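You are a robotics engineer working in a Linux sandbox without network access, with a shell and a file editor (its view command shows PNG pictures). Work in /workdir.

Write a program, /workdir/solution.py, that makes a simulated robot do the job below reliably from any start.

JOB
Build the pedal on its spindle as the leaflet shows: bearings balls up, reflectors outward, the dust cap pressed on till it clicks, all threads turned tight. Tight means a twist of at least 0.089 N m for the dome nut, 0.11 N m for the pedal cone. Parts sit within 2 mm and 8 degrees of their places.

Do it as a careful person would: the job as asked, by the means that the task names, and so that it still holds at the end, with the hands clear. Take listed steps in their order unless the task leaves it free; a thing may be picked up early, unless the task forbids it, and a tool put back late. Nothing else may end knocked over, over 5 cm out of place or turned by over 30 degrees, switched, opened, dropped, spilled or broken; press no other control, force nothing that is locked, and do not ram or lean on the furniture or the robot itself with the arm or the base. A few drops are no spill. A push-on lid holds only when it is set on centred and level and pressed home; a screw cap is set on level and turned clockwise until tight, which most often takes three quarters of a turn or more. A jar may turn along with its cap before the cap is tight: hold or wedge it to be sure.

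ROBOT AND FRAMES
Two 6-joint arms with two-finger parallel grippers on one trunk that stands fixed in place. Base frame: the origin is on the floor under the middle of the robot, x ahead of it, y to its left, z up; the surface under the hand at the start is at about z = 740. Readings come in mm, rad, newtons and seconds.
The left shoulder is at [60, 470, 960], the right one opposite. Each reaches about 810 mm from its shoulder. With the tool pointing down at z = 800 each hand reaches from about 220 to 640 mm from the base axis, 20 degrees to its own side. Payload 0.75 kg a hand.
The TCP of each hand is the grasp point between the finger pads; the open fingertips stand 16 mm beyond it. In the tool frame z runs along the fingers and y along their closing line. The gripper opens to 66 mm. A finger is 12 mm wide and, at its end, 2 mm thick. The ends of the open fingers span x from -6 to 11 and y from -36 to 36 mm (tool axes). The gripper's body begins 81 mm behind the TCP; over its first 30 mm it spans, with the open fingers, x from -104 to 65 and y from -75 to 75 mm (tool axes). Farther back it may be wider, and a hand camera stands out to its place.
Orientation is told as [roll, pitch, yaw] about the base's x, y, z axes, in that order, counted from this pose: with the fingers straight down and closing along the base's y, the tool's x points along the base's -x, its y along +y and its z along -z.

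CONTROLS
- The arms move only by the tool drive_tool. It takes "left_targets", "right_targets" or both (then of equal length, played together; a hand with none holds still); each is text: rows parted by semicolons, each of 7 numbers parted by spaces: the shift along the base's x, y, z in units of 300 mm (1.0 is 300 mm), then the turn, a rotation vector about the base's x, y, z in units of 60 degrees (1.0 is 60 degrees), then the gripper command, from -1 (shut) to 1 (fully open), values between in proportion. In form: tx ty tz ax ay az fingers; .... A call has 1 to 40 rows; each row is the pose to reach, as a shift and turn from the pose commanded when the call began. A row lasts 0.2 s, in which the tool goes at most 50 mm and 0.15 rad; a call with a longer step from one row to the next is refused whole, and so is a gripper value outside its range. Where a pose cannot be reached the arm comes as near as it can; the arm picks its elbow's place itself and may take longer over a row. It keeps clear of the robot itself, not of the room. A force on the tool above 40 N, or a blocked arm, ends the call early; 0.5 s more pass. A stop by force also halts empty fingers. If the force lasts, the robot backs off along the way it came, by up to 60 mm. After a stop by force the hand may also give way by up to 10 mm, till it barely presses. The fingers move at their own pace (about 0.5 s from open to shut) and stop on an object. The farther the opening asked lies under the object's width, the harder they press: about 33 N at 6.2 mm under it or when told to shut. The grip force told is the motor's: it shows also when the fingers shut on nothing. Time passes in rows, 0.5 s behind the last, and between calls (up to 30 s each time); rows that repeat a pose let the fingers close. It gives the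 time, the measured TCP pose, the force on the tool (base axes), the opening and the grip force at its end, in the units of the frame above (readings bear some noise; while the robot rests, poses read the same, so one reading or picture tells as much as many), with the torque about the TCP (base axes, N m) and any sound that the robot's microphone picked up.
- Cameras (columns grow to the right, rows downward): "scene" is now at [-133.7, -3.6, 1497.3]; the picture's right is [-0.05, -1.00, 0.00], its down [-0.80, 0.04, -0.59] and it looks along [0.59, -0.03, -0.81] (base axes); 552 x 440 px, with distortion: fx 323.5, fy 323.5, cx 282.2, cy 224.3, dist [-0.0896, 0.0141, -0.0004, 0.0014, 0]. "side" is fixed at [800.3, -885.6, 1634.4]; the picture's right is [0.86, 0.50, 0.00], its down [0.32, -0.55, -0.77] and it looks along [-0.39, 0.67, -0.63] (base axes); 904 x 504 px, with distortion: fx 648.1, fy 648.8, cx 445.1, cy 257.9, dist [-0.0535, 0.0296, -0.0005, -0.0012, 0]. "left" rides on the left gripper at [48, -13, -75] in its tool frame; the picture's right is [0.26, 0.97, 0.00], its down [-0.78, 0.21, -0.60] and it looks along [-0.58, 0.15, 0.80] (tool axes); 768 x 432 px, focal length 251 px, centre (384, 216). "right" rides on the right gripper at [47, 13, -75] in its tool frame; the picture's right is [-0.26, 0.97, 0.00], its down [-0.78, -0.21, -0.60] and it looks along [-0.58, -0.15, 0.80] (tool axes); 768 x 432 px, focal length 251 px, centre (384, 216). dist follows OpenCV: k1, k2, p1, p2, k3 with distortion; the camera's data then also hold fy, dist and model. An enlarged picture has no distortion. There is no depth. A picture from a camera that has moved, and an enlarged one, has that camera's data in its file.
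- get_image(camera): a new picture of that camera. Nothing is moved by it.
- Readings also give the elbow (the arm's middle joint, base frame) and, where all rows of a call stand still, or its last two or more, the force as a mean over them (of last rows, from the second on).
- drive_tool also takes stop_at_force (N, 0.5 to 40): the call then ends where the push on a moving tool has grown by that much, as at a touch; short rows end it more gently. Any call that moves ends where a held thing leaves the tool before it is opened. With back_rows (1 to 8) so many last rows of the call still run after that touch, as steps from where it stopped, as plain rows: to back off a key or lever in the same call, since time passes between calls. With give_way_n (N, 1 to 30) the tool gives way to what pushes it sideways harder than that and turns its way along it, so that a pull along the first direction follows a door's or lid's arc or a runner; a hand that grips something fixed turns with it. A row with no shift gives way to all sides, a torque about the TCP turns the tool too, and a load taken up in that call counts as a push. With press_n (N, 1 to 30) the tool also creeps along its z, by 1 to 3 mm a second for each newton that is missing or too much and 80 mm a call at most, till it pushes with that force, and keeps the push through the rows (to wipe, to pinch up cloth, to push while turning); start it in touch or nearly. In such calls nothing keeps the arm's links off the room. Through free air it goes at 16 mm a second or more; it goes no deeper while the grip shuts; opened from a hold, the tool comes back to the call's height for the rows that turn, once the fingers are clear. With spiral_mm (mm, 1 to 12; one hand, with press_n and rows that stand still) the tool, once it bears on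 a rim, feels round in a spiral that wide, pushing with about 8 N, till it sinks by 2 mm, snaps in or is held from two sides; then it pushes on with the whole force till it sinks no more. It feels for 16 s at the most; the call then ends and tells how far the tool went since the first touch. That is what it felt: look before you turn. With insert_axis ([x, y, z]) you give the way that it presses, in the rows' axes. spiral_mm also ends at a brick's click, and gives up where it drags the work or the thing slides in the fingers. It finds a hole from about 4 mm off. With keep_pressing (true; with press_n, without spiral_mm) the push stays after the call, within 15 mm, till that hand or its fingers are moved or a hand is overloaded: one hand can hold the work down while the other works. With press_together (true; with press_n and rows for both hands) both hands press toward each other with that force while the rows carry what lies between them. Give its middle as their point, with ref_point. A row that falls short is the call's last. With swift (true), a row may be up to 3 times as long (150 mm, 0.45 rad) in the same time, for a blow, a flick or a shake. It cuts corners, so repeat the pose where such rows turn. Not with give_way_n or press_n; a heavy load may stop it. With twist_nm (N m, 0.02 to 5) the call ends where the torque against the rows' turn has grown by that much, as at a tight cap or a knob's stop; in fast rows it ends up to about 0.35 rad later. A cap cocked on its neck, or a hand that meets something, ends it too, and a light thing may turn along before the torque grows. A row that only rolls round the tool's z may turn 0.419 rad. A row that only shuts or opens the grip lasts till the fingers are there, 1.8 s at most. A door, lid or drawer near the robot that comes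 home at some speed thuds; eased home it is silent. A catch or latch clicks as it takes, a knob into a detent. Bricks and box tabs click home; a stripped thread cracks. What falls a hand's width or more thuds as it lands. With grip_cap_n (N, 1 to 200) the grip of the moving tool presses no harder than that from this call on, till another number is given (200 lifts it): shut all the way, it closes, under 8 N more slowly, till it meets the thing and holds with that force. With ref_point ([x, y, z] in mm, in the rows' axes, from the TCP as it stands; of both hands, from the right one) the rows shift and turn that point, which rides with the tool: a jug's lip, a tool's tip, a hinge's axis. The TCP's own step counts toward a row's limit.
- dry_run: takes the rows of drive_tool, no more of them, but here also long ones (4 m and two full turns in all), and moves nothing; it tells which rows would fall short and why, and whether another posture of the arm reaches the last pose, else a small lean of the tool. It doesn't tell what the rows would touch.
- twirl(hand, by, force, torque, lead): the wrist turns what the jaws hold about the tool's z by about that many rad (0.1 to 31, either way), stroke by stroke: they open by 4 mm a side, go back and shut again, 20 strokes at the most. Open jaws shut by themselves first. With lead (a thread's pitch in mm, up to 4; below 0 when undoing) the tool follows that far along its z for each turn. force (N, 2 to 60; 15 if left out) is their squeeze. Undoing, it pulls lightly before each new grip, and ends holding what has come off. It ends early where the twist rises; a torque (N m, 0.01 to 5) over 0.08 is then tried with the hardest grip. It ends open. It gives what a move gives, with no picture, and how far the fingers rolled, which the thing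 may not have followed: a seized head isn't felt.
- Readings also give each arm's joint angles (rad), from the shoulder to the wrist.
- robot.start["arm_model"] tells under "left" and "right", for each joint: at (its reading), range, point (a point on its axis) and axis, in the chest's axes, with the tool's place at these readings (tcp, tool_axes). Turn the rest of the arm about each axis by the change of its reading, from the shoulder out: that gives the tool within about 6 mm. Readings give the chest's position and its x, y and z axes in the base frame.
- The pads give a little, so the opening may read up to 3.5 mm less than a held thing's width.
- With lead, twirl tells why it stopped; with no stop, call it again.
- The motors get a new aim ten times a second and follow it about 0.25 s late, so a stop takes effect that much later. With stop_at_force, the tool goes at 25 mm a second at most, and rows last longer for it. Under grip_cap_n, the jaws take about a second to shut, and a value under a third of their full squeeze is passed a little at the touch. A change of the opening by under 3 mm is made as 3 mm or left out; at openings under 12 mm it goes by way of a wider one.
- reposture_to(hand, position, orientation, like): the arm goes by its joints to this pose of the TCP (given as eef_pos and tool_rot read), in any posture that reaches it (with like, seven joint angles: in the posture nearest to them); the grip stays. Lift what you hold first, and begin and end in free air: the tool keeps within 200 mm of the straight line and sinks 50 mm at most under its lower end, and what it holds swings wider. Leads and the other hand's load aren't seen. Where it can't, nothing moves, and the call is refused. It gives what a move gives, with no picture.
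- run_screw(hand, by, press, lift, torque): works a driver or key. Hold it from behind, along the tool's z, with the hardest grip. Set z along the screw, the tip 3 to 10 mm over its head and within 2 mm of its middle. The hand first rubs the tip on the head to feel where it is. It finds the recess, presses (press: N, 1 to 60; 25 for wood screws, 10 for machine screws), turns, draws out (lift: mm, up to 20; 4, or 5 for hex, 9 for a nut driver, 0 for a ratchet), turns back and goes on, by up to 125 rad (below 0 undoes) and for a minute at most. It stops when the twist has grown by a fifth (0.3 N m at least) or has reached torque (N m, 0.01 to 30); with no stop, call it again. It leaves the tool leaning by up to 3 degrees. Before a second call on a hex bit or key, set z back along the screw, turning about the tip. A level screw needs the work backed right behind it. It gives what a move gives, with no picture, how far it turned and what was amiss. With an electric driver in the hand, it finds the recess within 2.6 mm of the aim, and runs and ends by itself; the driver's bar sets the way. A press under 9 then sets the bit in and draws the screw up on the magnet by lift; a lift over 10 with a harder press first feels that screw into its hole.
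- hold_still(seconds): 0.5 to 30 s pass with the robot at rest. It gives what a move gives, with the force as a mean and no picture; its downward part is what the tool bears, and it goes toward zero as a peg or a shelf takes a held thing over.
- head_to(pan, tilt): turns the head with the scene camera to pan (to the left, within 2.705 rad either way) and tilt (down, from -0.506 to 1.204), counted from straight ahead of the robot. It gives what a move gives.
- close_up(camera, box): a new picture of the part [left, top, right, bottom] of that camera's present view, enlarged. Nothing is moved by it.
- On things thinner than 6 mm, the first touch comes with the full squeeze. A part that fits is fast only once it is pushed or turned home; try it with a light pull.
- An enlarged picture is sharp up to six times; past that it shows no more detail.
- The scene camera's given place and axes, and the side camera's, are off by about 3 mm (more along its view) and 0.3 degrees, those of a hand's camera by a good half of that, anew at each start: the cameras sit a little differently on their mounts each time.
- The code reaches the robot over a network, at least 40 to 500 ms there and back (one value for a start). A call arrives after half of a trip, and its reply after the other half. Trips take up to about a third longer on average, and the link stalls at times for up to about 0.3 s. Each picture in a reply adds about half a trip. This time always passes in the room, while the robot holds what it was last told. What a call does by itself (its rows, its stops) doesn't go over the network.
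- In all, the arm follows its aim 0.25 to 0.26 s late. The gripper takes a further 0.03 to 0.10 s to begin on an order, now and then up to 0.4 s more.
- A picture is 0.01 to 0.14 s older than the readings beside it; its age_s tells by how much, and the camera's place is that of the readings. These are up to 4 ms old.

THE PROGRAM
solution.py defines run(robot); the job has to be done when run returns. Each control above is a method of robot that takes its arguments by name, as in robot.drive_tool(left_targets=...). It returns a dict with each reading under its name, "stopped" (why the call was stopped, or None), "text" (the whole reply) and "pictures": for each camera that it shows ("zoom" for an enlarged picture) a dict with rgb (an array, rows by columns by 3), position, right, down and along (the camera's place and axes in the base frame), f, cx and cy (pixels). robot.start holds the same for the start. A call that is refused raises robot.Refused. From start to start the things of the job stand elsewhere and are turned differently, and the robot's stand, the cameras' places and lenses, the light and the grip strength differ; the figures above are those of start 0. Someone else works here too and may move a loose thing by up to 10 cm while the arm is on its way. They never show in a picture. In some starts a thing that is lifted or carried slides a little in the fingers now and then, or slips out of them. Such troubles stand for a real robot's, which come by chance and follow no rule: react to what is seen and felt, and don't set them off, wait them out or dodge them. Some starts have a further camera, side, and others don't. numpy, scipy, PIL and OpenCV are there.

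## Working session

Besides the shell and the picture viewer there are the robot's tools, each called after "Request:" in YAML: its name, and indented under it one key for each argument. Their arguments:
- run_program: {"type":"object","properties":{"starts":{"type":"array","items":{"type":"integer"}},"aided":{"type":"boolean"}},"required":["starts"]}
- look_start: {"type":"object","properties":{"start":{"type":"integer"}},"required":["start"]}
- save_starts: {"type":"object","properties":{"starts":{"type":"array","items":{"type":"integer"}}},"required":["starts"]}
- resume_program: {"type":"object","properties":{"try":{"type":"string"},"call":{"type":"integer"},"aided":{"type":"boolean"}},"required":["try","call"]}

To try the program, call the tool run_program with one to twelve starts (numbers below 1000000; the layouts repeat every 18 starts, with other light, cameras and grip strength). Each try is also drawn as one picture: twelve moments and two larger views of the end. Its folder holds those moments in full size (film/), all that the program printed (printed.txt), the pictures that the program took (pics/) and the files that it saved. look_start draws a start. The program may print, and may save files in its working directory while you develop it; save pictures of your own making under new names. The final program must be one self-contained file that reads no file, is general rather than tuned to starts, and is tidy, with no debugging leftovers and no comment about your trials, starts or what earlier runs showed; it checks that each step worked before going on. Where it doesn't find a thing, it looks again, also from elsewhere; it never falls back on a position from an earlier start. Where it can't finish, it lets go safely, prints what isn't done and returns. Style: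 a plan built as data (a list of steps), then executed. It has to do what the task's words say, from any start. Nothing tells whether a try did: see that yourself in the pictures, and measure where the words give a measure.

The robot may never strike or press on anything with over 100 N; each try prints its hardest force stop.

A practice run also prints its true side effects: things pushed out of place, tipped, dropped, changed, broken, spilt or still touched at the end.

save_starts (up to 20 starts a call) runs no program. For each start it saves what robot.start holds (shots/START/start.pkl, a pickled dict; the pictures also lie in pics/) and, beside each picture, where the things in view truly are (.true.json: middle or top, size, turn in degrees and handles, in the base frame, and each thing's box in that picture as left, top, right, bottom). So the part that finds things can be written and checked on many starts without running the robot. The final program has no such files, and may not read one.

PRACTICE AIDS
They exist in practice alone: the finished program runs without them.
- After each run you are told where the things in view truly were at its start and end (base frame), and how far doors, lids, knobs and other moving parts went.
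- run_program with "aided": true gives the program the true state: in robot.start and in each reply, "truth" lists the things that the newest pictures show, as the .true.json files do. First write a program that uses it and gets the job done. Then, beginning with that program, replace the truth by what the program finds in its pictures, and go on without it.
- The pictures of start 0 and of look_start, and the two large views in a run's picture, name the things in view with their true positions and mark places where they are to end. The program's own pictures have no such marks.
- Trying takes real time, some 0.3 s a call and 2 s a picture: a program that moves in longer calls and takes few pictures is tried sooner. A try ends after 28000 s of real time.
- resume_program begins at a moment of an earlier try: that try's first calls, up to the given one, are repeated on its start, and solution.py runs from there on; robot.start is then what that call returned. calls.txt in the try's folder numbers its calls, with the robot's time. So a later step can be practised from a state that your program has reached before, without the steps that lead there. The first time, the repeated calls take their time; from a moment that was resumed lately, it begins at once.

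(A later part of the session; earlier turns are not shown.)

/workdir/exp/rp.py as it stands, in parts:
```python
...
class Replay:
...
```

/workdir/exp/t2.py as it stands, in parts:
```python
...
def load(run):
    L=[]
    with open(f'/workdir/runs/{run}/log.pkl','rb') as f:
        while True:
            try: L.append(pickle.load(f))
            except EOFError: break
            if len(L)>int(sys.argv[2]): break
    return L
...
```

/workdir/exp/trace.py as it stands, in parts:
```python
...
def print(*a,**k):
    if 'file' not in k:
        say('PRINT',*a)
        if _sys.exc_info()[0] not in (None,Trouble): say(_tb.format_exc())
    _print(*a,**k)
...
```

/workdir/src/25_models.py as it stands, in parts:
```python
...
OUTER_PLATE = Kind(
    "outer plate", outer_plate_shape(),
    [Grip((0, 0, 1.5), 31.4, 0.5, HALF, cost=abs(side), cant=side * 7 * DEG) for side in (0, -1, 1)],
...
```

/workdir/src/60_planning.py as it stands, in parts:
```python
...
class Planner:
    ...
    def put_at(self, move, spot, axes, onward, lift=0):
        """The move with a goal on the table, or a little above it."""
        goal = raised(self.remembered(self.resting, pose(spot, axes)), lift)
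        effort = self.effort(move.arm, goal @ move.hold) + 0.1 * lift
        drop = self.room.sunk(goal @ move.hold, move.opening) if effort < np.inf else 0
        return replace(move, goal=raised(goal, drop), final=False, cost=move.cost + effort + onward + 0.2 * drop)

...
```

```bash
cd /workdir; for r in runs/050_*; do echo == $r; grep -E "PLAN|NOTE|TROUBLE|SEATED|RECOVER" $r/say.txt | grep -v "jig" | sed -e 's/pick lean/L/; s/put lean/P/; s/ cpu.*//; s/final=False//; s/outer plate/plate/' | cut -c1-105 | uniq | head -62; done
```

```text
== runs/050_start143
[81] PLAN plate: left w31.4 pitch-5 L-5 az-78 P9 az-60 at [600 380 752]  cost 13.6
[107] PLAN plate: left w31.4 pitch50 L50 az-60 P-50 az120 at [620 345 787]  cost 9.6
[139]   NOTE ENDS plate inverted True TRUE [242 417 3] tilt 180 yaw 36
[139] PLAN plate: left w31.4 pitch50 L50 az-69 P-50 az90 at [591 351 787]  cost 9.4
[142]   NOTE ENDS plate inverted True TRUE [242 417 3] tilt 180 yaw 36
[163]   NOTE ENDS plate inverted False TRUE [243 422 3] tilt 0 yaw 13
[163] PLAN plate: left w31.4 pitch10 L10 az-91 P10 az-105 at [351 -26 851] final=True cost 1.5
[167]   NOTE ENDS plate inverted False TRUE [243 422 3] tilt 0 yaw 13
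[167] NOTE STATE plate TRUE [243 422 3] tilt 0 yaw 13
[169] NOTE RESULT 10 True
[169] PLAN bearing: right w20.9 pitch0 L0 az42 P0 az60 at [370 -130 742]  cost 32.7
[195] PLAN bearing: right w20.9 pitch50 L50 az105 P-50 az-75 at [364 -123 786]  cost 29.4
[221] TROUBLE the bearing is not where it was
[221] RECOVER 1 TRUE [198 -191 20] tilt 0 yaw 27
[232] PLAN bearing: right w20.9 pitch-40 L21 az-169 P-40 az-60 at [351 -26 777] final=True cost 3.5
[237] TROUBLE the bearing is not where it was
[237] RECOVER 2 TRUE [198 -191 20] tilt 0 yaw 27
[257] TROUBLE no way to take the bearing was found
[257] PLAN bearing: left w8.0 pitch17 L17 az-30 P17 az-30 at [605 226 744]  cost -35.9
[261] TROUBLE the bearing is not where it was
[261] RECOVER 3 TRUE [198 -191 20] tilt 0 yaw 27
[321] PLAN bearing: right w20.9 pitch20 L6 az17 P20 az60 at [351 -26 777] final=True cost 1.7
[324]   NOTE ENDS bearing inverted False TRUE [198 -191 20] tilt 0 yaw 27
[324] PLAN bearing: right w20.9 pitch10 L6 az17 P10 az60 at [351 -26 777] final=True cost 1.5
[327]   NOTE ENDS bearing inverted False TRUE [198 -191 20] tilt 0 yaw 27
[327] NOTE STATE bearing TRUE [198 -191 20] tilt 0 yaw 27
[329] NOTE RESULT 3 True
[329] PLAN dust cap: right w29.5 pitch40 L40 az-0 P-42 az180 at [601 -126 764]  cost 8.3
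[358] PLAN dust cap: right w29.5 pitch100 L18 az1 P18 az61 at [436 -48 755]  cost 2.8
[380] PLAN dust cap: left w29.5 pitch-50 L42 az-120 P-50 az60 at [351 -26 855] final=True cost 6.2
[516] TROUBLE the dust cap would not go on
[516] PLAN dust cap: left w29.5 pitch-50 L40 az-120 P-22 az-75 at [301 206 747]  cost 2.0
[526] RECOVER 1 
[534] PLAN dust cap: left w29.5 pitch10 L10 az45 P10 az-60 at [351 -26 855] final=True cost 1.0
[649] TROUBLE the dust cap would not go on
[649] PLAN dust cap: left w29.5 pitch10 L11 az45 P10 az-45 at [450 90 740]  cost 0.5
[659] RECOVER 2 
[667] PLAN dust cap: left w29.5 pitch-40 L-40 az180 P42 az-0 at [457 92 755]  cost 7.6
[693] PLAN dust cap: left w29.5 pitch-80 L10 az180 P-40 az-0 at [335 90 749]  cost 7.6
[715] PLAN dust cap: left w29.5 pitch10 L10 az-15 P10 az-60 at [351 -26 855] final=True cost 0.7
[756]   SEATED 1.2 from 0 dust cap 0.89 [-1.0 -0.0 -2.0 -0.2 -0.3 0.0] 
[756] NOTE STATE cap
[758] NOTE RESULT 17 True
== runs/050_start144
[72] PLAN plate: left w31.4 pitch-5 L-5 az-99 P-5 az60 at [400 400 743]  cost 13.4
[99] PLAN plate: left w31.4 pitch50 L51 az-120 P-50 az60 at [376 365 787]  cost 9.8
[102] PLAN plate: left w31.4 pitch50 L50 az-120 P-50 az60 at [376 369 787]  cost 9.5
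[129]   NOTE ENDS plate inverted False TRUE [107 412 3] tilt 0 yaw 129
[129] PLAN plate: left w31.4 pitch-5 L-5 az45 P-5 az-84 at [289 -9 851] final=True cost 1.2
[132]   NOTE ENDS plate inverted False TRUE [107 412 3] tilt 0 yaw 129
[132] NOTE STATE plate TRUE [107 412 3] tilt 0 yaw 129
[134] NOTE RESULT 10 True
[134] PLAN bearing: right w20.9 pitch-10 L-10 az40 P-10 az-15 at [260 -110 743]  cost 29.3
[159] PLAN bearing: right w20.9 pitch-40 L-40 az-0 P70 az180 at [251 -112 786]  cost 26.0
[186] TROUBLE right hand out of reach, approached as far as the arm can
[186] RECOVER 1 
[188] TROUBLE right hand out of reach, approached as far as the arm can
[188] RECOVER 2 
[190] TROUBLE right hand out of reach, approached as far as the arm can
[190] RECOVER 3 
[192] TROUBLE right hand out of reach, approached as far as the arm can
[192] RECOVER 4 
[194] TROUBLE right hand out of reach, approached as far as the arm can
[194] RECOVER 5 
[202] PLAN bearing: right w20.9 pitch0 L-0 az0 P0 az66 at [289 -9 777] final=True cost 1.9
[206]   NOTE ENDS bearing inverted True 
[206] PLAN bearing: right w20.9 pitch-40 L-40 az-0 P70 az180 at [260 -115 786]  cost 26.6
[209]   NOTE ENDS bearing inverted True 
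[229] TROUBLE right hand out of reach, approached as far as the arm can
[229] RECOVER 6 TRUE [-13 -105 3] tilt 0 yaw -43
[231] TROUBLE right hand out of reach, approached as far as the arm can
[233] TROUBLE right hand out of reach, approached as far as the arm can
[233] NOTE RESULT 3 False
[233] PLAN dust cap: right w29.5 pitch-40 L-40 az90 P50 az-60 at [423 -212 764]  cost 6.0
[258] PLAN dust cap: right w29.5 pitch-50 L42 az120 P-50 az-39 at [289 -9 855] final=True cost 5.7
[365] TROUBLE the dust cap would not go on
[365] PLAN dust cap: right w29.5 pitch-50 L42 az121 P-36 az105 at [409 -278 753]  cost 2.1
[377] RECOVER 1 
[385] PLAN dust cap: right w29.5 pitch0 L-0 az30 P0 az66 at [289 -9 855] final=True cost 0.2
[490] TROUBLE the dust cap would not go on
[490] PLAN dust cap: right w29.5 pitch0 L1 az30 P0 az60 at [360 -120 740]  cost 0.1
[500] RECOVER 2 
[508] PLAN dust cap: right w29.5 pitch-40 L-40 az-15 P42 az135 at [354 -116 754]  cost 7.0
[533] PLAN dust cap: right w29.5 pitch-60 L33 az-45 P-60 az-54 at [289 -9 855] final=True cost 6.9
[566]   SEATED 1.1 from 0 dust cap 0.86 [-0.3 -1.2 -1.6 0.3 0.1 -0.0] 
[566] NOTE STATE cap
[568] NOTE RESULT 17 True
== runs/050_start145
[150] PLAN plate: left w31.4 pitch-5 L-5 az-105 P-5 az-90 at [520 410 743]  cost 13.1
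[181] PLAN plate: left w31.4 pitch50 L50 az-90 P-50 az90 at [517 371 787]  cost 9.2
[212]   NOTE ENDS plate inverted True TRUE [182 433 3] tilt 180 yaw -33
[212] PLAN plate: left w31.4 pitch50 L50 az-86 P-50 az90 at [536 382 787]  cost 9.0
[215]   NOTE ENDS plate inverted True TRUE [182 433 3] tilt 180 yaw -33
[238]   NOTE ENDS plate inverted False TRUE [185 439 3] tilt 0 yaw -43
[238] PLAN plate: left w31.4 pitch10 L10 az83 P10 az-54 at [351 -10 851] final=True cost 1.2
[241]   NOTE ENDS plate inverted False TRUE [185 439 3] tilt 0 yaw -43
[241] NOTE STATE plate TRUE [185 439 3] tilt 0 yaw -43
[243] NOTE RESULT 10 True
[243] PLAN bearing: right w20.9 pitch-10 L-10 az48 P-10 az30 at [300 -120 743]  cost 33.9
[267] PLAN bearing: right w20.9 pitch-40 L-40 az15 P60 az165 at [290 -118 786]  cost 31.0
[293] TROUBLE the bearing is not where it was
[293] RECOVER 1 TRUE [-68 -130 10] tilt 90 yaw 127
[302] PLAN bearing: right w20.9 pitch10 L-12 az30 P10 az66 at [351 -10 777] final=True cost 1.4
[306] TROUBLE the bearing is not where it was
[306] RECOVER 2 TRUE [-68 -130 10] tilt 90 yaw 127
[315] PLAN bearing: right w20.9 pitch10 L-11 az-46 P10 az51 at [351 -10 777] final=True cost 1.4
[319] TROUBLE the bearing is not where it was
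[319] RECOVER 3 TRUE [-68 -130 10] tilt 90 yaw 127
[356] PLAN bearing: left w20.9 pitch-40 L33 az-98 P-40 az51 at [351 -10 777] final=True cost 4.2
[359] TROUBLE the bearing is not where it was
[359] RECOVER 4 TRUE [-68 -130 10] tilt 90 yaw 127
[371] PLAN bearing: left w20.9 pitch30 L-33 az-11 P30 az-99 at [351 -10 777] final=True cost 3.1
[375] TROUBLE the bearing is not where it was
[375] RECOVER 5 TRUE [-68 -130 10] tilt 90 yaw 127
[399] PLAN bearing: right w20.9 pitch20 L-18 az-11 P20 az51 at [351 -10 777] final=True cost 1.6
[403] TROUBLE the bearing is not where it was
[403] RECOVER 6 TRUE [52 -259 20] tilt 0 yaw -49
[463] PLAN bearing: right w20.9 pitch90 L10 az101 P50 az165 at [301 -130 746]  cost 13.4
[469] TROUBLE the bearing is not where it was
[472] NOTE RESULT 3 False
[472] PLAN dust cap: right w29.5 pitch-30 L-30 az-75 P52 az-45 at [482 -178 763]  cost 7.2
[497] TROUBLE the dust cap is not where it was
[497] RECOVER 1 
[505] PLAN dust cap: right w29.5 pitch0 L-0 az45 P0 az51 at [351 -10 855] final=True cost 0.3
[624] TROUBLE the dust cap would not go on
[624] PLAN dust cap: right w29.5 pitch0 L1 az45 P1 az15 at [280 -90 740]  cost 0.2
[635] RECOVER 2 
[643] PLAN dust cap: right w29.5 pitch-30 L-30 az-30 P52 az120 at [276 -84 755]  cost 8.3
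[668] PLAN dust cap: right w29.5 pitch-80 L10 az-60 P-40 az-30 at [285 -93 749]  cost 8.7
[693] PLAN dust cap: right w29.5 pitch0 L-0 az90 P0 az66 at [351 -10 855] final=True cost 0.3
[720]   SEATED 1.0 from 0 dust cap 0.85 [0.2 -0.4 -1.8 0.3 -0.0 0.0] 
[720] NOTE STATE cap
[722] NOTE RESULT 17 True
== runs/050_start148
[62] PLAN plate: left w31.4 pitch-5 L-5 az90 P-5 az90 at [460 420 743]  cost 13.7
[90] PLAN plate: left w31.4 pitch50 L50 az-90 P-50 az90 at [458 377 787]  cost 9.8
[117]   NOTE ENDS plate inverted True TRUE [98 427 3] tilt 180 yaw 87
[117] PLAN plate: left w31.4 pitch50 L50 az-119 P-50 az60 at [410 398 787]  cost 9.2
[120]   NOTE ENDS plate inverted True TRUE [98 427 3] tilt 180 yaw 87
[141]   NOTE ENDS plate inverted False TRUE [102 426 3] tilt 0 yaw 84
[141] PLAN plate: left w31.4 pitch10 L10 az-121 P10 az-26 at [334 6 851] final=True cost 1.4
[144]   NOTE ENDS plate inverted False TRUE [102 426 3] tilt 0 yaw 84
[144] NOTE STATE plate TRUE [102 426 3] tilt 0 yaw 84
[146] NOTE RESULT 10 True
[146] PLAN bearing: right w20.9 pitch-10 L-10 az47 P-10 az-75 at [420 -40 743]  cost 34.7
[171] PLAN bearing: right w20.9 pitch-40 L-40 az-45 P60 az105 at [417 -33 786]  cost 31.3
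[201] TROUBLE the bearing is not where it was
[201] RECOVER 1 TRUE [62 -46 10] tilt 90 yaw -137
[220] PLAN bearing: left w20.9 pitch50 L-11 az3 P50 az-11 at [334 6 777] final=True cost 5.9
[224] TROUBLE the bearing is not where it was
[224] RECOVER 2 TRUE [62 -46 10] tilt 90 yaw -137
[233] PLAN bearing: left w20.9 pitch50 L-11 az3 P50 az-11 at [334 6 777] final=True cost 5.9
[237] TROUBLE the bearing is not where it was
[237] RECOVER 3 TRUE [62 -46 10] tilt 90 yaw -137
[259] PLAN bearing: right w20.9 pitch-50 L22 az47 P-50 az-41 at [334 6 777] final=True cost 4.3
[265] TROUBLE the bearing is not where it was
[265] RECOVER 4 TRUE [62 -46 10] tilt 90 yaw -137
[274] PLAN bearing: left w20.9 pitch80 L33 az5 P40 az-90 at [460 31 747]  cost 13.0
[278] TROUBLE the bearing is not where it was
[278] RECOVER 5 TRUE [62 -46 10] tilt 90 yaw -137
[296] PLAN bearing: left w20.9 pitch-50 L12 az-176 P-50 az34 at [334 6 777] final=True cost 4.9
[301] TROUBLE the bearing is not where it was
[301] RECOVER 6 TRUE [62 -46 10] tilt 90 yaw -137
[328] PLAN bearing: right w20.9 pitch-70 L-17 az-28 P-30 az-15 at [331 -90 746]  cost 9.9
[331] TROUBLE the bearing is not where it was
[334] NOTE RESULT 3 False
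[334] PLAN dust cap: right w29.5 pitch-40 L-40 az-30 P50 az-60 at [450 -201 764]  cost 6.5
[359] PLAN dust cap: right w29.5 pitch-50 L35 az123 P-50 az-41 at [334 6 855] final=True cost 5.1
[362] PLAN dust cap: right w29.5 pitch-50 L38 az-59 P-50 az-56 at [334 6 855] final=True cost 5.4
[389]   SEATED 0.8 from 0 dust cap 0.81 [-0.6 -0.6 -1.2 0.1 -0.0 -0.0] 
[389] NOTE STATE cap
[391] NOTE RESULT 17 True
== runs/050_start151
[58] PLAN plate: left w31.4 pitch0 L-0 az-90 P-14 az-90 at [460 440 752]  cost 13.4
[82] PLAN plate: left w31.4 pitch50 L50 az-91 P-50 az90 at [455 399 787]  cost 9.3
[114]   NOTE ENDS plate inverted False TRUE [166 445 3] tilt 0 yaw 10
[114] PLAN plate: left w31.4 pitch-5 L-5 az82 P-5 az-107 at [303 3 851] final=True cost 0.8
[117]   NOTE ENDS plate inverted False TRUE [166 445 3] tilt 0 yaw 10
[117] NOTE STATE plate TRUE [166 445 3] tilt 0 yaw 10
[119] NOTE RESULT 10 True
[119] PLAN bearing: right w20.9 pitch-10 L-10 az33 P-10 az-30 at [370 -50 743]  cost 30.7
[145] PLAN bearing: left w20.9 pitch-40 L-40 az60 P70 az-120 at [364 -59 786]  cost 27.2
[177]   NOTE ENDS bearing inverted False TRUE [67 -45 3] tilt 180 yaw 32
[177] PLAN bearing: right w20.9 pitch-10 L-10 az-30 P-10 az133 at [303 3 777] final=True cost 1.8
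[183]   NOTE ENDS bearing inverted True TRUE [67 -45 3] tilt 180 yaw 32
[183] PLAN bearing: right w20.9 pitch-10 L-10 az-30 P-10 az-30 at [370 -50 742]  cost 30.7
[186]   NOTE ENDS bearing inverted True TRUE [67 -45 3] tilt 180 yaw 32
[209]   NOTE ENDS bearing inverted True TRUE [66 -55 3] tilt 180 yaw 33
[209] PLAN bearing: left w20.9 pitch-40 L-40 az60 P70 az-120 at [365 -59 786]  cost 26.9
[215]   NOTE ENDS bearing inverted True TRUE [66 -55 3] tilt 180 yaw 33
[236]   NOTE ENDS bearing inverted False TRUE [69 -43 3] tilt 0 yaw -117
[236] PLAN bearing: right w20.9 pitch0 L-0 az15 P0 az58 at [303 3 777] final=True cost 2.3
[242]   NOTE ENDS bearing inverted False TRUE [69 -43 3] tilt 0 yaw -117
[242] NOTE STATE bearing TRUE [69 -43 3] tilt 0 yaw -117
[244] NOTE RESULT 3 True
[244] PLAN dust cap: right w29.5 pitch40 L40 az-30 P-42 az120 at [511 -195 764]  cost 6.6
[268] PLAN dust cap: right w29.5 pitch-70 L20 az120 P-30 az-30 at [305 -103 749]  cost 6.7
[291] PLAN dust cap: right w29.5 pitch0 L0 az60 P0 az73 at [303 3 855] final=True cost 0.2
[407] TROUBLE the dust cap would not go on
[407] PLAN dust cap: right w29.5 pitch0 L1 az60 P1 az60 at [300 -100 740]  cost 0.4
[418] RECOVER 1 
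[426] PLAN dust cap: right w29.5 pitch0 L-0 az15 P0 az58 at [303 3 855] final=True cost 0.4
[543] TROUBLE the dust cap would not go on
[543] PLAN dust cap: right w29.5 pitch0 L1 az15 P1 az15 at [300 -100 740]  cost 0.3
[553] RECOVER 2 
[561] PLAN dust cap: right w29.5 pitch-30 L-30 az-15 P52 az135 at [293 -95 754]  cost 7.8
[588] PLAN dust cap: right w29.5 pitch-80 L10 az-46 P-40 az45 at [304 -136 749]  cost 7.5
[612] PLAN dust cap: right w29.5 pitch0 L0 az90 P0 az73 at [303 3 855] final=True cost 0.4
[639]   SEATED 0.9 from 0 dust cap 0.87 [0.2 -0.3 -1.8 0.2 -0.1 0.0] 
[639] NOTE STATE cap
[641] NOTE RESULT 17 True
```

```bash
cd /workdir; grep -E "^\[(18[0-9]|19[0-9])\]" runs/050_start144/say.txt | cut -c1-170; sed -n '/^class Finder/,$p' src/45_finding.py; sed -n '/^def guard_shape/,/^$/p' src/25_models.py; cd exp; python3 - <<'E'
from rp import *
R=Replay('050_start144')
for n in range(183,198):
    r=R.L[n]; print(n,r.get('right_eef_pos'),r.get('right_tool_rot'),r.get('right_joint angles'),r.get('stopped'))
E
```

```text
[180]  look jig 0.80 [-0.2 1.1 -0.6 -0.1 -0.0 -0.0]
[181]   inhand bearing 0.82 [0.1 -0.0 -0.3 -0.3 -0.8 -0.0] at [-2.5 -0.1 17.3]
[182]   glide [-2.5 -1.7 2.3 -0.2 0.7 0.1] F [2 3 2] 19.4
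[183]   settle 1 [-1.4 0.3 0.1 0.1 0.0 -0.2]
[185]   fingers 28.9 -> 29.4 0.1N [0.0 0.1 -0.1 -0.0 0.0 0.1]
[186]   glide [14.6 2.2 3.9 -0.1 -0.2 0.0] F [-17 -12 7] 29.4
[186] TROUBLE right hand out of reach, approached as far as the arm can
[186] PRINT fit the inner bearing: right hand out of reach, approached as far as the arm can
[186] RECOVER 1 
[187]   fingers 28.9 -> 29.4 0.1N [0.1 0.0 0.1 0.0 0.0 0.0]
[188] TROUBLE right hand out of reach, approached as far as the arm can
[188] PRINT fit the inner bearing: right hand out of reach, approached as far as the arm can
[188] RECOVER 2 
[189]   fingers 28.9 -> 29.4 0.2N [0.0 0.0 0.2 -0.0 0.0 0.1]
[190] TROUBLE right hand out of reach, approached as far as the arm can
[190] PRINT fit the inner bearing: right hand out of reach, approached as far as the arm can
[190] RECOVER 3 
[191]   fingers 28.9 -> 29.4 0.0N [0.0 0.0 0.0 0.0 0.0 0.0]
[192] TROUBLE right hand out of reach, approached as far as the arm can
[192] PRINT fit the inner bearing: right hand out of reach, approached as far as the arm can
[192] RECOVER 4 
[193]   fingers 28.9 -> 29.4 0.0N [0.0 -0.0 -0.1 0.0 0.0 0.0]
[194] TROUBLE right hand out of reach, approached as far as the arm can
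[194] PRINT fit the inner bearing: right hand out of reach, approached as far as the arm can
[194] RECOVER 5 
[195]   fingers 28.9 -> 29.4 0.0N [-0.4 -0.3 -0.0 -0.1 0.1 -0.0]
[196]   travel [300 -480 1010] miss [-1 2 -9 0 -0 -0] cpu 0.0
[197]   bands [-0.8 -1.0 -3.2 -3.2 -0.2 -0.9 1.4 3.5 -0.5 0.4 2.1 -1.0]
class Finder:
    """Looks for shapes all over one picture, outside what is known already."""

    def __init__(self, sight, ground, known, fallen=False, phantoms=()):
        self.sight, self.picture, self.ground, self.known = sight, sight.pictures[-1], ground, list(known)
        self.fallen, self.phantoms = fallen, phantoms
        self.open = np.ones((1, *self.picture.colours.shape[1:]), np.float32)
        for body in self.known:
            if body not in (*ground.mats, *ground.bodies):
                pixels = np.clip(sight.pixels(self.picture, body.corners), -5000, 5000)
                cv2.fillConvexPoly(self.open[0], cv2.convexHull(np.int32(pixels + 1.5)), 0.2)
        edges = [(1e4, 1e4)]        # those of the ground, which do not speak for a fallen part
        for body in (*ground.mats, *ground.bodies) if fallen else ():
            _, pixels, normals, _ = sight.samples(body, self.picture, self.known)
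            edges += [pixels + normals[:, ::-1] * (k, -k) for k in range(-6, 7, 3)]
        self.edges = KDTree(np.vstack(edges))

    def spots(self, pitch):
        grid = self.ground.spots(pitch)
        return grid[self.picture.shows(self.sight.pixels(self.picture, grid))]

    def rate(self, shape, frames, pitch):
        """Rough scores for poses that are all turned about alike."""
        sight, picture = self.sight, self.picture
        body = Body(shape, pose(frames[:, :3, 3].mean(0), frames[0, :3, :3]))
        views = (inverse(sight.pose) @ frames @ inverse(body.pose))[:, :3].astype(np.float32)

        def pixels_of(points, chosen):
            return picture.project(np.float32(np.c_[points, np.ones(len(points))]) @ views[chosen].transpose(0, 2, 1))

        points, materials = sight.faces(body)
        pixels = pixels_of(points, slice(None))
        openness = picture.lookup(self.open, 0, pixels)
        scores = (picture.lookup(picture.colours, materials, pixels) * openness).sum(1) / (len(points) + 0.5)
        best = np.argsort(-scores)[:1 + len(frames) // 6]
        points, _, normals, weights = sight.samples(body, picture)
        some = slice(None, None, 1 + len(points) // 120)
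        shrink = int(np.clip(0.6 * pitch * picture.f / norm(body.place - sight.pose[:3, 3]), 2, 8))
        strengths = picture.edginess(pixels_of(points[some], best), normals[some], shrink)
        edges = strengths @ weights[some] / (weights[some].sum() + 1)
        scores[best] = scores[best] + 4 * np.maximum(edges, 0) * (0.3 + scores[best])
        return scores

    def starts(self, shape, rest, period, pitch, keep):
        """The best few distinct poses of the shape in one way of lying."""
        spots, rough, chosen = self.spots(pitch), [], []
        count = int(period * norm(np.ptp(shape.corners @ rest.T, axis=0)[:2]) / 3 / pitch) + 1
        for yaw in np.arange(count if len(spots) else 0) * period / count:
            frames = self.ground.rested(shape, rz(yaw) @ rest, spots)
            scores = self.rate(shape, frames, pitch)
            rough += [(scores[k], frames[k].copy()) for k in np.argsort(-scores)[:60]]
        marks = shape.corners[::1 + len(shape.corners) // 12]
        for _, frame in sorted(rough, key=lambda entry: -entry[0]):
            apart = (norm(carry(frame, marks) - carry(other, marks), axis=1).mean() > 1.7 * pitch for other in chosen)
            if len(chosen) < keep and all(apart):
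                chosen.append(frame)
        return chosen

    def find(self, shape, period, sides=(), perches=()):
        """The shape at its likeliest pose: on a perch, else upright, on a side or, if it has fallen, leaning."""
        for body in (self.refine(shape, frame, 1.0) for frame in perches):
            if body.support > max(0.22, 0.7 - self.sight.likeness(body, self.known, self.open)):
                return replace(body, support=body.support + 0.2)
        pitch = 2.0 + norm(shape.corners[:, :2], axis=1).max() / 16
        groups = [self.starts(shape, np.eye(3), period, pitch, 9)]
        groups += [self.starts(shape, side, WHOLE, pitch, 4) for side in sides]
        bodies = [self.refine(shape, frame, pitch) for frame in sum(groups, [])]
        level = [(frame, (0, 0)) for frame in sum(groups, [])]
        tilts = polygon(0, 0, 0.7, 6) if self.fallen else []
        leant = [(frame, tilt) for group in groups[:2] for frame in group[:3] for tilt in tilts]
        for starts, enough in ((level, 0.7), (leant, 0.55)):
            if self.ground.mats and max([body.support for body in bodies], default=0) < enough:
                frames = [self.propped(Body(shape, frame), tilt) for frame, tilt in starts]
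                bodies += [self.refine(shape, frame, pitch, askew=True) for frame in frames]
        bodies.sort(key=lambda body: -body.support)
        return next((body for body in bodies if not self.clashes(body)), Body(shape, pose()))

    def propped(self, body, tilt):
        """The body's pose when it is tilted by this level turn and lifted clear, at the same place in the picture."""
        other = body.moved(pose(body.middle, turn([*tilt, 0])) @ pose(-body.middle) @ body.pose)
        ray, sunk = self.sight.pose[:3, 3] - body.middle, body.corners[:, 2].min() - other.corners[:, 2].min()
        frames = [shifted(other.pose, ray / ray[2] * (sunk + rise)) for rise in (0, 3, 6, 9, 12)]
        return next((frame for frame in frames if not self.clashes(body.moved(frame))), frames[0])

    def refine(self, shape, frame, pitch, askew=False):
        sway = pitch / norm(np.ptp(carry(frame, shape.corners), axis=0)[:2]) * 2 / DEG
        body = Body(shape, frame, doubt(pitch, 3, 12, sway) if askew else doubt(pitch, 0.2, 0.2, sway))
        settle_on(self.sight, [body], body, self.known, keep=2)
        body.spread = fit([self.sight], [body], self.known, (3,), {body: frame})[body]
        denials = sum(norm(body.middle - phantom) < 10 for phantom in self.phantoms)
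        body.support *= self.credit(body) * (0.9 if askew else 1) * 0.85 ** denials
        return body

    def credit(self, body):
        """Near 1 if the body is in view, has its colours and edges of its own, and stands out against the ground."""
        picture, pixels = self.picture, self.sight.pixels(self.picture, body.cloud)
        in_view = np.mean(picture.shows(pixels) & ~self.sight.hidden(body.cloud, self.known))
        ways = np.array(polygon(0, 0, 1, 24))
        rim = pixels[np.argmax(ways @ pixels.T, 1)] + 4 * ways
        rim = np.vstack([rim, (rim + np.roll(rim, 1, 0)) / 2])
        bare = picture.lookup(picture.colours, WOOD, rim) + picture.lookup(picture.colours, RED, rim)
        apart = 1 if self.ground.bodies else np.maximum(bare, 0.7 - picture.lookup(self.open, 0, rim)).mean()
        own = self.edges.query(self.sight.samples(body, picture)[1])[0] > 2.5
        plainness = np.prod(np.minimum(1, (0.3 + in_view, 0.35 + apart, 0.2 + own.sum() / (len(own) + 1))))
        return plainness * (0.3 + 0.7 * self.sight.likeness(body, self.known, self.open))

    def clashes(self, body):
        core = np.vstack([body.cloud, (body.cloud + body.middle) / 2])
        return any(np.mean(other.gap(core) < -0.8) > 0.12 for other in self.known)

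    def foreign(self):
        """Spots that show neither bare table nor a known thing, and all that lie beyond the table's near edge."""
        colours, spots = self.picture.colours, self.spots(6)
        plain = cv2.medianBlur(np.uint8(colours[WOOD] + colours[RED] + (self.open[0] < 1) > 0.3), 5)
        odd = self.picture.lookup(plain[None], 0, self.sight.pixels(self.picture, spots)) == 0
        standing = np.vstack([body.corners for body in self.known])
        halves = (spots @ way < (standing @ way).min() - margin
                  for way in map(heading, np.arange(-25, 26) * DEG) for margin in range(0, 220, 4))
        return spots[odd | max(halves, key=lambda half: np.sum(odd[half & (spots[:, 0] > 220)] - 0.3))]


def guard_shape():
    """The space over the platform that the robot keeps its grippers out of."""
    return Shape(12.0).solid(rectangle(108, 0, 100, 1300), 834, 890)

183 [276.6, -110.2, 801.0] [-0.063, -1.241, -3.1] [0.719, 1.108, 0.0, 1.084, 0.764, 1.958, -2.527] None
184 [274.6, -112.1, 795.8] [-0.035, -1.253, -3.126] [0.719, 1.122, 0.0, 1.086, 0.764, 1.958, -2.529] None
185 [274.6, -112.0, 795.7] [-0.035, -1.253, -3.124] [0.719, 1.122, 0.0, 1.086, 0.764, 1.958, -2.529] None
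186 [321.0, -114.9, 814.2] [-0.054, -1.257, -3.098] [0.663, 1.222, 0.0, 0.798, 0.78, 2.133, -2.431] None
187 [321.1, -114.9, 814.3] [-0.056, -1.257, -3.096] [0.663, 1.222, 0.0, 0.798, 0.78, 2.133, -2.431] None
188 [316.5, -118.3, 883.5] [-0.017, -1.274, -3.136] [0.663, 1.056, 0.0, 0.906, 0.822, 2.189, -2.36] None
189 [316.5, -118.3, 883.7] [-0.015, -1.274, -3.136] [0.663, 1.056, 0.0, 0.906, 0.822, 2.189, -2.36] None
190 [315.9, -118.9, 894.1] [-0.045, -1.264, -3.108] [0.663, 1.025, 0.0, 0.923, 0.822, 2.189, -2.361] None
191 [315.9, -118.9, 894.1] [-0.045, -1.264, -3.108] [0.663, 1.025, 0.0, 0.923, 0.822, 2.189, -2.361] None
192 [315.8, -118.8, 907.6] [-0.098, -1.244, -3.058] [0.663, 0.988, 0.0, 0.935, 0.822, 2.189, -2.363] None
193 [315.8, -118.8, 907.5] [-0.098, -1.244, -3.058] [0.663, 0.988, 0.0, 0.935, 0.822, 2.189, -2.363] None
194 [315.9, -118.8, 919.9] [-0.138, -1.225, -3.018] [0.663, 0.956, 0.0, 0.942, 0.824, 2.19, -2.363] None
195 [315.5, -119.1, 919.9] [-0.135, -1.227, -3.021] [0.663, 0.956, 0.0, 0.946, 0.822, 2.19, -2.365] None
196 [306.3, -476.8, 1019.3] [0.035, 0.025, -0.005] [-0.054, -0.344, 0.0, 2.059, 0.033, 1.454, -0.054] None
197 [300.6, -480.1, 1004.5] [0.007, 0.028, 0.003] [-0.047, -0.353, 0.0, 2.117, 0.007, 1.405, -0.052] None
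```

```bash
cd /workdir; sed -n 22,262p src/40_arm.py
```

```text
def fingers_at(opening):
    """Both fingers, in the tool's axes."""
    return [Body(shape, pose((0, side * opening / 2, 0))) for side, shape in FINGERS.items()]


def enlarged(robot, camera, lens, points):
    """An enlarged picture that holds these points, which are given in the camera's axes."""
    pixels = np.clip(lens.project(points), 0, lens.size)
    low, high = pixels.min(0), pixels.max(0)
    half = lens.size * max(1 / 6, *((high - low) / lens.size)) / 2
    middle = np.clip((low + high) / 2, half, lens.size - half)
    box = [int(round(value)) for value in (*(middle - half), *(middle + half))]
    return Picture(robot.close_up(camera=camera, box=box)["pictures"]["zoom"])


class Linkage:
    """An arm's geometry, and a filter that learns how the real hand strays from the one it reads."""

    # joint offsets, sag under load, twist of the hand, shift of the table, twist at this posture
    SPREAD = np.r_[[0.025] * 6, [0.02] * 4, [1.5] * 3, [0.01] * 3, [6, 6, 3], [0.8] * 3, [0.005] * 3]

    def __init__(self, shoulder):
        self.shoulder = np.array(shoulder, float)
        self.errors = np.zeros(len(self.SPREAD))
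        self.doubt = np.diag(self.SPREAD ** 2)
        self.posture = np.zeros(6)

    def forward(self, q):
        upper = rz(q[0]) @ ry(q[1])
        fore = upper @ ry(q[2] - np.pi / 2)
        hand = fore @ rx(q[3]) @ ry(q[4]) @ rx(q[5])
        return pose(self.shoulder + upper @ [60, 0, 300] + 300 * fore[:, 0] + 200 * hand[:, 0], hand @ FLANGE)

    def wrist(self, frame):
        return frame[:3, 3] - 200 * frame[:3, 2] - self.shoulder

    def joints(self, frame):
        wrist, upper = self.wrist(frame), np.hypot(60, 300)
        span, waist = norm(wrist), np.arctan2(wrist[1], wrist[0])
        rise = np.arcsin(wrist[2] / span)
        upper_rise = rise + np.arccos(min(1, (upper ** 2 + span ** 2 - 300 ** 2) / (2 * upper * span)))
        fore_rise = rise - np.arccos(min(1, (300 ** 2 + span ** 2 - upper ** 2) / (600 * span)))
        lift = np.arctan2(300, 60) - upper_rise
        m = (rz(waist) @ ry(-fore_rise)).T @ frame[:3, :3] @ FLANGE.T
        return np.array([waist, lift, np.pi / 2 - fore_rise - lift, np.arctan2(m[1, 0], -m[2, 0]),
                         np.arccos(np.clip(m[0, 0], -1, 1)), np.arctan2(m[0, 1], m[0, 2])])

    def jacobian(self, q, point=(0, 0, 0)):
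        """The twist of a point of the hand for each joint's turn."""
        upper = rz(q[0]) @ ry(q[1])
        fore = upper @ ry(q[2] - np.pi / 2)
        hand, elbow = self.forward(q), self.shoulder + upper @ [60, 0, 300]
        axes = np.array([UP, upper[:, 1], upper[:, 1], fore[:, 0], fore @ rx(q[3])[:, 1], hand[:3, 2]])
        pivots = np.array([self.shoulder] * 2 + [elbow] + [elbow + 300 * fore[:, 0]] * 3)
        return np.c_[np.cross(axes, carry(hand, point) - pivots), axes].T

    def loads(self, q):
        """How hard gravity pulls at each joint, from about -1 to 1."""
        return -self.jacobian(q, (0, 0, -100))[2] / [500, 500, 300, 100, 100, 100]

    def real(self, told, errors=None):
        e = self.errors if errors is None else errors
        q = self.joints(told)
        bent = self.forward(q + e[:6] + np.r_[0, e[6:10], 0] * self.loads(q)) @ inverse(self.forward(q)) @ told
        return nudged(shifted(bent @ nudged(np.eye(4), e[10:16]), e[16:19]), e[19:])

    def to_tell(self, real):
        told = real
        for _ in range(4):
            told = nudged(told, difference(real, self.real(told)))
        return told

    def _rates(self, told):
        here = self.real(told)
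        changes = [difference(self.real(told, self.errors + step), here) for step in np.diag(self.SPREAD / 100)]
        return np.array(changes).T * 100 / self.SPREAD

    def foresee(self, told):
        """The real pose, and its covariance, after the arm has come to this reading."""
        q = self.joints(told)
        kept = np.r_[np.ones(19), np.full(6, np.exp(-0.05 - norm(q - self.posture)))]
        self.errors, self.posture = self.errors * kept, q
        self.doubt = self.doubt * np.outer(kept, kept) + np.diag((1 - kept ** 2) * self.SPREAD ** 2)
        rates = self._rates(told)
        return self.real(told), rates @ self.doubt @ rates.T

    def learn(self, told, real, covariance):
        before = self.errors
        for _ in range(2):
            rates = self._rates(told)
            gain = self.doubt @ rates.T @ np.linalg.inv(rates @ self.doubt @ rates.T + covariance)
            self.errors = before + gain @ (difference(real, self.real(told)) + rates @ (self.errors - before))
        self.doubt = self.doubt - gain @ rates @ self.doubt

    def strain(self, real):
        """A cost that grows as the wrist straightens or the joints near their limits, and is infinite past them."""
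        q = self.joints(real) - self.errors[:6]
        margins = np.minimum(q - JOINT_LOW, JOINT_HIGH - q)
        if margins.min() <= 0:
            return np.inf
        return np.exp(-margins / 0.12).sum() + 2 * np.exp(-(q[4] / 0.4) ** 2) + 0.06 * q[5] ** 2

    def eased(self, told, limit=590.0):
        """The pose, leant about the fingers as far as the arm needs to reach it."""
        for _ in range(40):
            wrist = self.wrist(told)
            if norm(wrist) <= limit + 0.5:
                break
            lean = unit(np.cross(told[:3, 2], wrist)) * min(0.1, (norm(wrist) - limit) / 200)
            told = nudged(told, np.r_[0, 0, 0, lean])
        return told


class Bands:
    """Each joint sticks within a band about its aim. A filter learns where the bands lie."""

    # a stray of the commanded pose, the bands' middles, their half widths
    SPREAD = np.r_[np.zeros(6), np.array([1, 8, 5, 2, 3, 1, 0.6, 4, 2.5, 1.2, 1.2, 0.8]) / 1000]

    def __init__(self, linkage):
        self.linkage = linkage
        self.errors, self.doubt = np.zeros(12), np.diag(self.SPREAD ** 2)

    def aim(self, q, ways=0):
        """Where to aim joints that are to come to q in these directions, or to stay there."""
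        loads = self.linkage.loads(q)
        middle = loads * [0, 0.03, 0.006, 0.004, 0.004, 0] + self.errors[:6]
        half = [0.0024, 0.004, 0.006, 0.003, 0.0045, 0.0035] + abs(loads) * [0, 0.016, 0, 0, 0, 0] + self.errors[6:]
        return q - middle + ways * half

    def reset_stray(self, spread):
        self.doubt = block_diag(spread, self.doubt[6:, 6:])

    def learn(self, before, wanted, reached, ways):
        """Learns from a move through free air, and tells by which twist the commanded pose was off."""
        self.doubt += np.diag(self.SPREAD ** 2) * (0.004 + 0.2 * min(1, norm(wanted - before)))
        back, driven = np.linalg.pinv(self.linkage.jacobian(wanted)), abs(ways) == 1
        scatter = back @ doubt(0.35, 0.35, 0.09, 0.09) @ back.T + np.diag(self.SPREAD[6:12] / 3) ** 2
        miss = reached - wanted - 0.7 * np.sqrt(np.diag(scatter)) * ways * (ways * (reached - before) < 0.0005)
        rates = np.c_[back, np.eye(6), -np.diag(ways)][driven]
        expected = rates @ self.doubt @ rates.T + scatter[driven][:, driven]
        gain, limit = self.doubt @ rates.T @ np.linalg.inv(expected), 3 * np.sqrt(np.diag(expected))
        step = gain @ np.clip(miss[driven], -limit, limit)
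        self.errors = np.clip(self.errors + step[6:], -3.5 * self.SPREAD[6:], 3.5 * self.SPREAD[6:])
        self.doubt -= gain @ rates @ self.doubt
        return step[:6]


class Arm:
    """Moves one arm, allowing for its sag and friction."""

    def __init__(self, robot, name):
        self.robot, self.name, self.side = robot, name, 1 if name == "left" else -1
        self.linkage = Linkage((60, 470 * self.side, 960))
        self.sounds = ""
        self.note(robot.start)
        self.command = self.told
        self.lens = Picture(robot.start["pictures"][name])
        self.mount = self.told_mount = inverse(self.told) @ self.lens.told
        self.opening = FULL_OPENING
        self.bands = Bands(self.linkage)
        self.part = self.load = None        # what it holds, and its shape in the tool's axes
        self.home = pose((300, 480 * self.side, 1010), TOOL_DOWN)

    def read(self, key):
        return np.array(self.reply[f"{self.name}_{key}"], float)

    def note(self, reply):
        self.reply = reply
        self.sounds += str(reply.get("heard") or "")
        turned = Rotation.from_euler("xyz", self.read("tool_rot")).as_matrix()
        self.told = pose(self.read("eef_pos"), turned @ TOOL_DOWN)

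    @property
    def q(self):
        return self.linkage.joints(self.told)

    @property
    def hand(self):
        return self.linkage.real(self.told)

    @property
    def gap(self):
        return float(self.read("finger_gap"))

    @property
    def twist(self):
        """The torque with which the wrist turns clockwise."""
        return -self.read("wrist_torque") @ self.told[:3, 2]

    def go_home(self):
        self.command = self.home
        self.bands.reset_stray(doubt(0, 0, 0, 0))
        self.note(self.robot.reposture_to(hand=self.name, position=list(self.home[:3, 3]), orientation=[0, 0, 0]))

    def take_over(self):
        """After a stop, the arm is aimed about where it stays put."""
        self.command = self.linkage.forward(self.bands.aim(self.q))
        self.bands.reset_stray(doubt(2, 4, 0.5, 0.3))

    def drive(self, frames, opening=None, pace=0.147, **options):
        """Commands these poses in turn, then the opening. Tells why the arm stopped early, if it did."""
        dense, last = [], self.command
        for frame in frames:
            step = difference(frame, last)
            count = int(max(norm(step[:3]) / 49, norm(step[3:]) / pace)) + 1
            dense += [(nudged(last, step * (k + 1) / count), self.opening) for k in range(count)]
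            last = frame
        if opening is not None:
            self.opening = float(np.clip(opening, 0, FULL_OPENING))
            dense.append((dense[-1][0], self.opening))
        for first in range(0, len(dense), 40):
            chunk = dense[first:first + 40]
            rows = [[*difference(frame, self.command) / ROW_UNITS, 2 * gap / FULL_OPENING - 1] for frame, gap in chunk]
            text = "; ".join(" ".join(f"{value:.6f}" for value in row) for row in rows)
            self.note(self.robot.drive_tool(**{f"{self.name}_targets": text}, **options))
            self.command = chunk[-1][0]
            stopped = self.reply["stopped"] or next((key for key in self.reply if "out of reach" in key), None)
            if stopped:
                self.take_over()
                return stopped
        return None

    def follow(self, path, free=True, push=(0, 0, 0), **options):
        """Takes the joints along the path, against a push in N; free tells that nothing is touched on the way."""
        path = np.vstack([self.q, path])
        ways = np.clip(np.diff(path, axis=0) / 0.0003, -1, 1)
        if len(path) > 2:
            ways = np.vstack([0.8 * ways[0], ways])
        aims = [self.bands.aim(q, way) + COMPLIANCE * np.dot(push, self.linkage.jacobian(q, (0, 0, FINGER_TIP))[:3])
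                for q, way in zip(path[-len(ways):], ways)]
        stopped = self.drive([self.linkage.forward(q) for q in aims], **options)
        if free and not stopped:
            self.command = nudged(self.command, self.bands.learn(path[0], path[-1], self.q, ways[-1]))
        return stopped

    def route(self, *goals):
        """The joints' path for a quick move by way of these poses."""
        linkage, path = self.linkage, [self.q]
        for goal in goals:
```

```bash
cd /workdir; sed -n 1,12p src/40_arm.py; sed -n 259,300p src/40_arm.py; sed -n 33,64p src/20_shape.py; python3 - <<'E'
import pickle,glob
s=pickle.load(open(sorted(glob.glob('/workdir/shots/*/start.pkl'))[0],'rb'))
m=s['arm_model']['right']; print([j['range'] for j in m['joints']] if 'joints' in m else m)
E
```

```text
# ---------------------------------------------------------------- the arms

FLANGE = ry(-np.pi / 2) @ TOOL_DOWN
JOINT_LOW = np.array([-2.6, -1.2, 0.62, -1.5, 0.22, -2.85])
JOINT_HIGH = np.array([2.6, 1.16, 2.65, 1.5, 2.1, 2.85])
ROW_UNITS = np.repeat([300, 60 * DEG], 3)
FULL_OPENING = 66.0
FINGER_TIP = 16.5
GRIPPER = gripper_shape()
COMPLIANCE = 1 / np.array([130e3, 265e3, 230e3, 120e3, 120e3, 15e3])
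FINGERS = {side: finger_shape(side) for side in (1, -1)}

    def route(self, *goals):
        """The joints' path for a quick move by way of these poses."""
        linkage, path = self.linkage, [self.q]
        for goal in goals:
            start, end = path[-1], linkage.joints(linkage.eased(linkage.to_tell(linkage.eased(goal, 594)), 596))
            frames = linkage.forward(start), linkage.forward(end)
            count = int(max(norm(frames[1][:3, 3] - frames[0][:3, 3]) / 32, max(abs(end - start)) / 0.13)) + 1
            for share in np.arange(1, count + 1) / count:
                frame = linkage.forward(start + share * (end - start))
                frame[:3, 3] = frames[0][:3, 3] + share * (frames[1][:3, 3] - frames[0][:3, 3])
                path.append(linkage.joints(linkage.eased(frame, 596)))
        path.insert(-1, 0.2 * path[-2] + 0.8 * path[-1])
        return path[1:]

    def glide(self, goal, pace=5.0, **options):
        """A slow, straight move; the pace is in mm a row."""
        start = self.hand
        way = difference(goal, start)
        count = int(max(norm(way[:3]), 150 * norm(way[3:])) / pace) + 1
        frames = [self.linkage.to_tell(nudged(start, way * (k + 1) / count)) for k in range(count)]
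        return self.follow([self.linkage.joints(self.linkage.eased(frame, 597)) for frame in frames], **options)

    def miss(self, goal, point):
        """The twist about a point of the hand that would bring the hand to the goal."""
        return difference(goal @ pose(point), self.hand @ pose(point))

    def trim(self, wanted, rates):
        """One small step with as few joints as will do, since each that moves adds its own scatter."""
        steps = []
        for count in range(1, 7):
            for chosen in map(list, itertools.combinations(range(6), count)):
                step = np.zeros(6)
                step[chosen] = np.linalg.lstsq(rates[:, chosen], wanted, rcond=None)[0]
                steps.append((np.sum((rates @ step - wanted) ** 2) + 0.35 * (count + (2 in chosen)), step))
        return self.follow([self.q + min(steps, key=lambda option: option[0])[1]])

    def settle(self, goal, point=(0, 0, FINGER_TIP), across=0.6, up=0.8, tilt=0.9, tries=14):
        """Steps until a point of the hand is where the goal puts it; up counts along the shoulder's swing.

        Tells whether it was there from the first.
        """
        scale = np.diag(1 / np.array([across, across, up, tilt * DEG, tilt * DEG, 0.7 * DEG]))
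    def circle(self, x, y, z, radius, slopes=(90, 90), weight=1.0, arc=(0, 360), rounding=0.0):
        """A level circle between two faces whose normals rise by the slopes (degrees) from outward."""
        span = (arc[1] - arc[0]) * DEG
        count = self._count(span * radius, int(3 * span))
        angles = arc[0] * DEG + span * (np.arange(count) + 0.5) / count
        out = np.c_[np.cos(angles), np.sin(angles), np.zeros(count)]
        normals = [out * np.cos(s * DEG) + UP * np.sin(s * DEG) for s in slopes]
        self._add_edges([x, y, z] + radius * out, np.cross(UP, out), *normals, rounding, weight)
        return self

    def rod(self, x, y, low, high, radius, weight=1.0, top_radius=None):
        count = self._count(high - low)
        shares = (np.arange(count) + 0.5) / count
        growth = 0 if top_radius is None else top_radius - radius
        rows = [[x, y, low + s * (high - low), radius + s * growth, growth / (high - low), weight] for s in shares]
        self.rods = np.vstack([self.rods, rows])
        return self

    def ball(self, x, y, z, radius, above):
        self.balls.append((np.array([x, y, z], float), radius, above))
        return self

    def patch(self, points, normal, material):
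        points = np.array(points, float).reshape(-1, 3)
        rows = np.c_[points, np.broadcast_to(normal, points.shape), np.full(len(points), material)]
        self.faces = np.vstack([self.faces, rows])
        return self

    def ring_patch(self, x, y, z, radius, material, slope=90, count=12):
        out = np.array([heading(a) for a in np.arange(count) * 2 * np.pi / count])
        return self.patch([x, y, z] + radius * out, out * np.cos(slope * DEG) + UP * np.sin(slope * DEG), material)

{'at': [0.47089, -0.02304, 0.00017, 1.7853, 0.00105, 1.38928, 0.46845], 'range': [[-3.05433, 3.05433], [-1.81514, 1.22173], [0.0, 0.0], [0.03491, 3.10669], [-3.05433, 3.05433], [-1.8326, 2.19911], [-3.05433, 3.05433]], 'point': [[60.0, -470.0, -48.0], [60.0, -470.0, 0.0], [60.0, -470.0, 0.0], [106.9, -446.1, 301.3], [281.9, -357.1, 263.2], [369.4, -312.5, 244.2], [368.4, -312.9, 139.5]], 'axis': [[0.0, 0.0, 1.0], [-0.4536, 0.8912, 0.0], [0.0, 0.0, 0.0], [-0.4536, 0.8912, 0.0], [0.8749, 0.4454, -0.1903], [-0.4535, 0.8913, 0.001], [-0.0093, -0.0036, -1.0]], 'slides': [False, False, False, False, False, False, False], 'tcp': [367.6, -313.2, 44.5], 'tool_axes': [[-1.0, -0.0013, 0.0085], [-0.0014, 1.0, -0.0036], [-0.0085, -0.0036, -1.0]]}
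```

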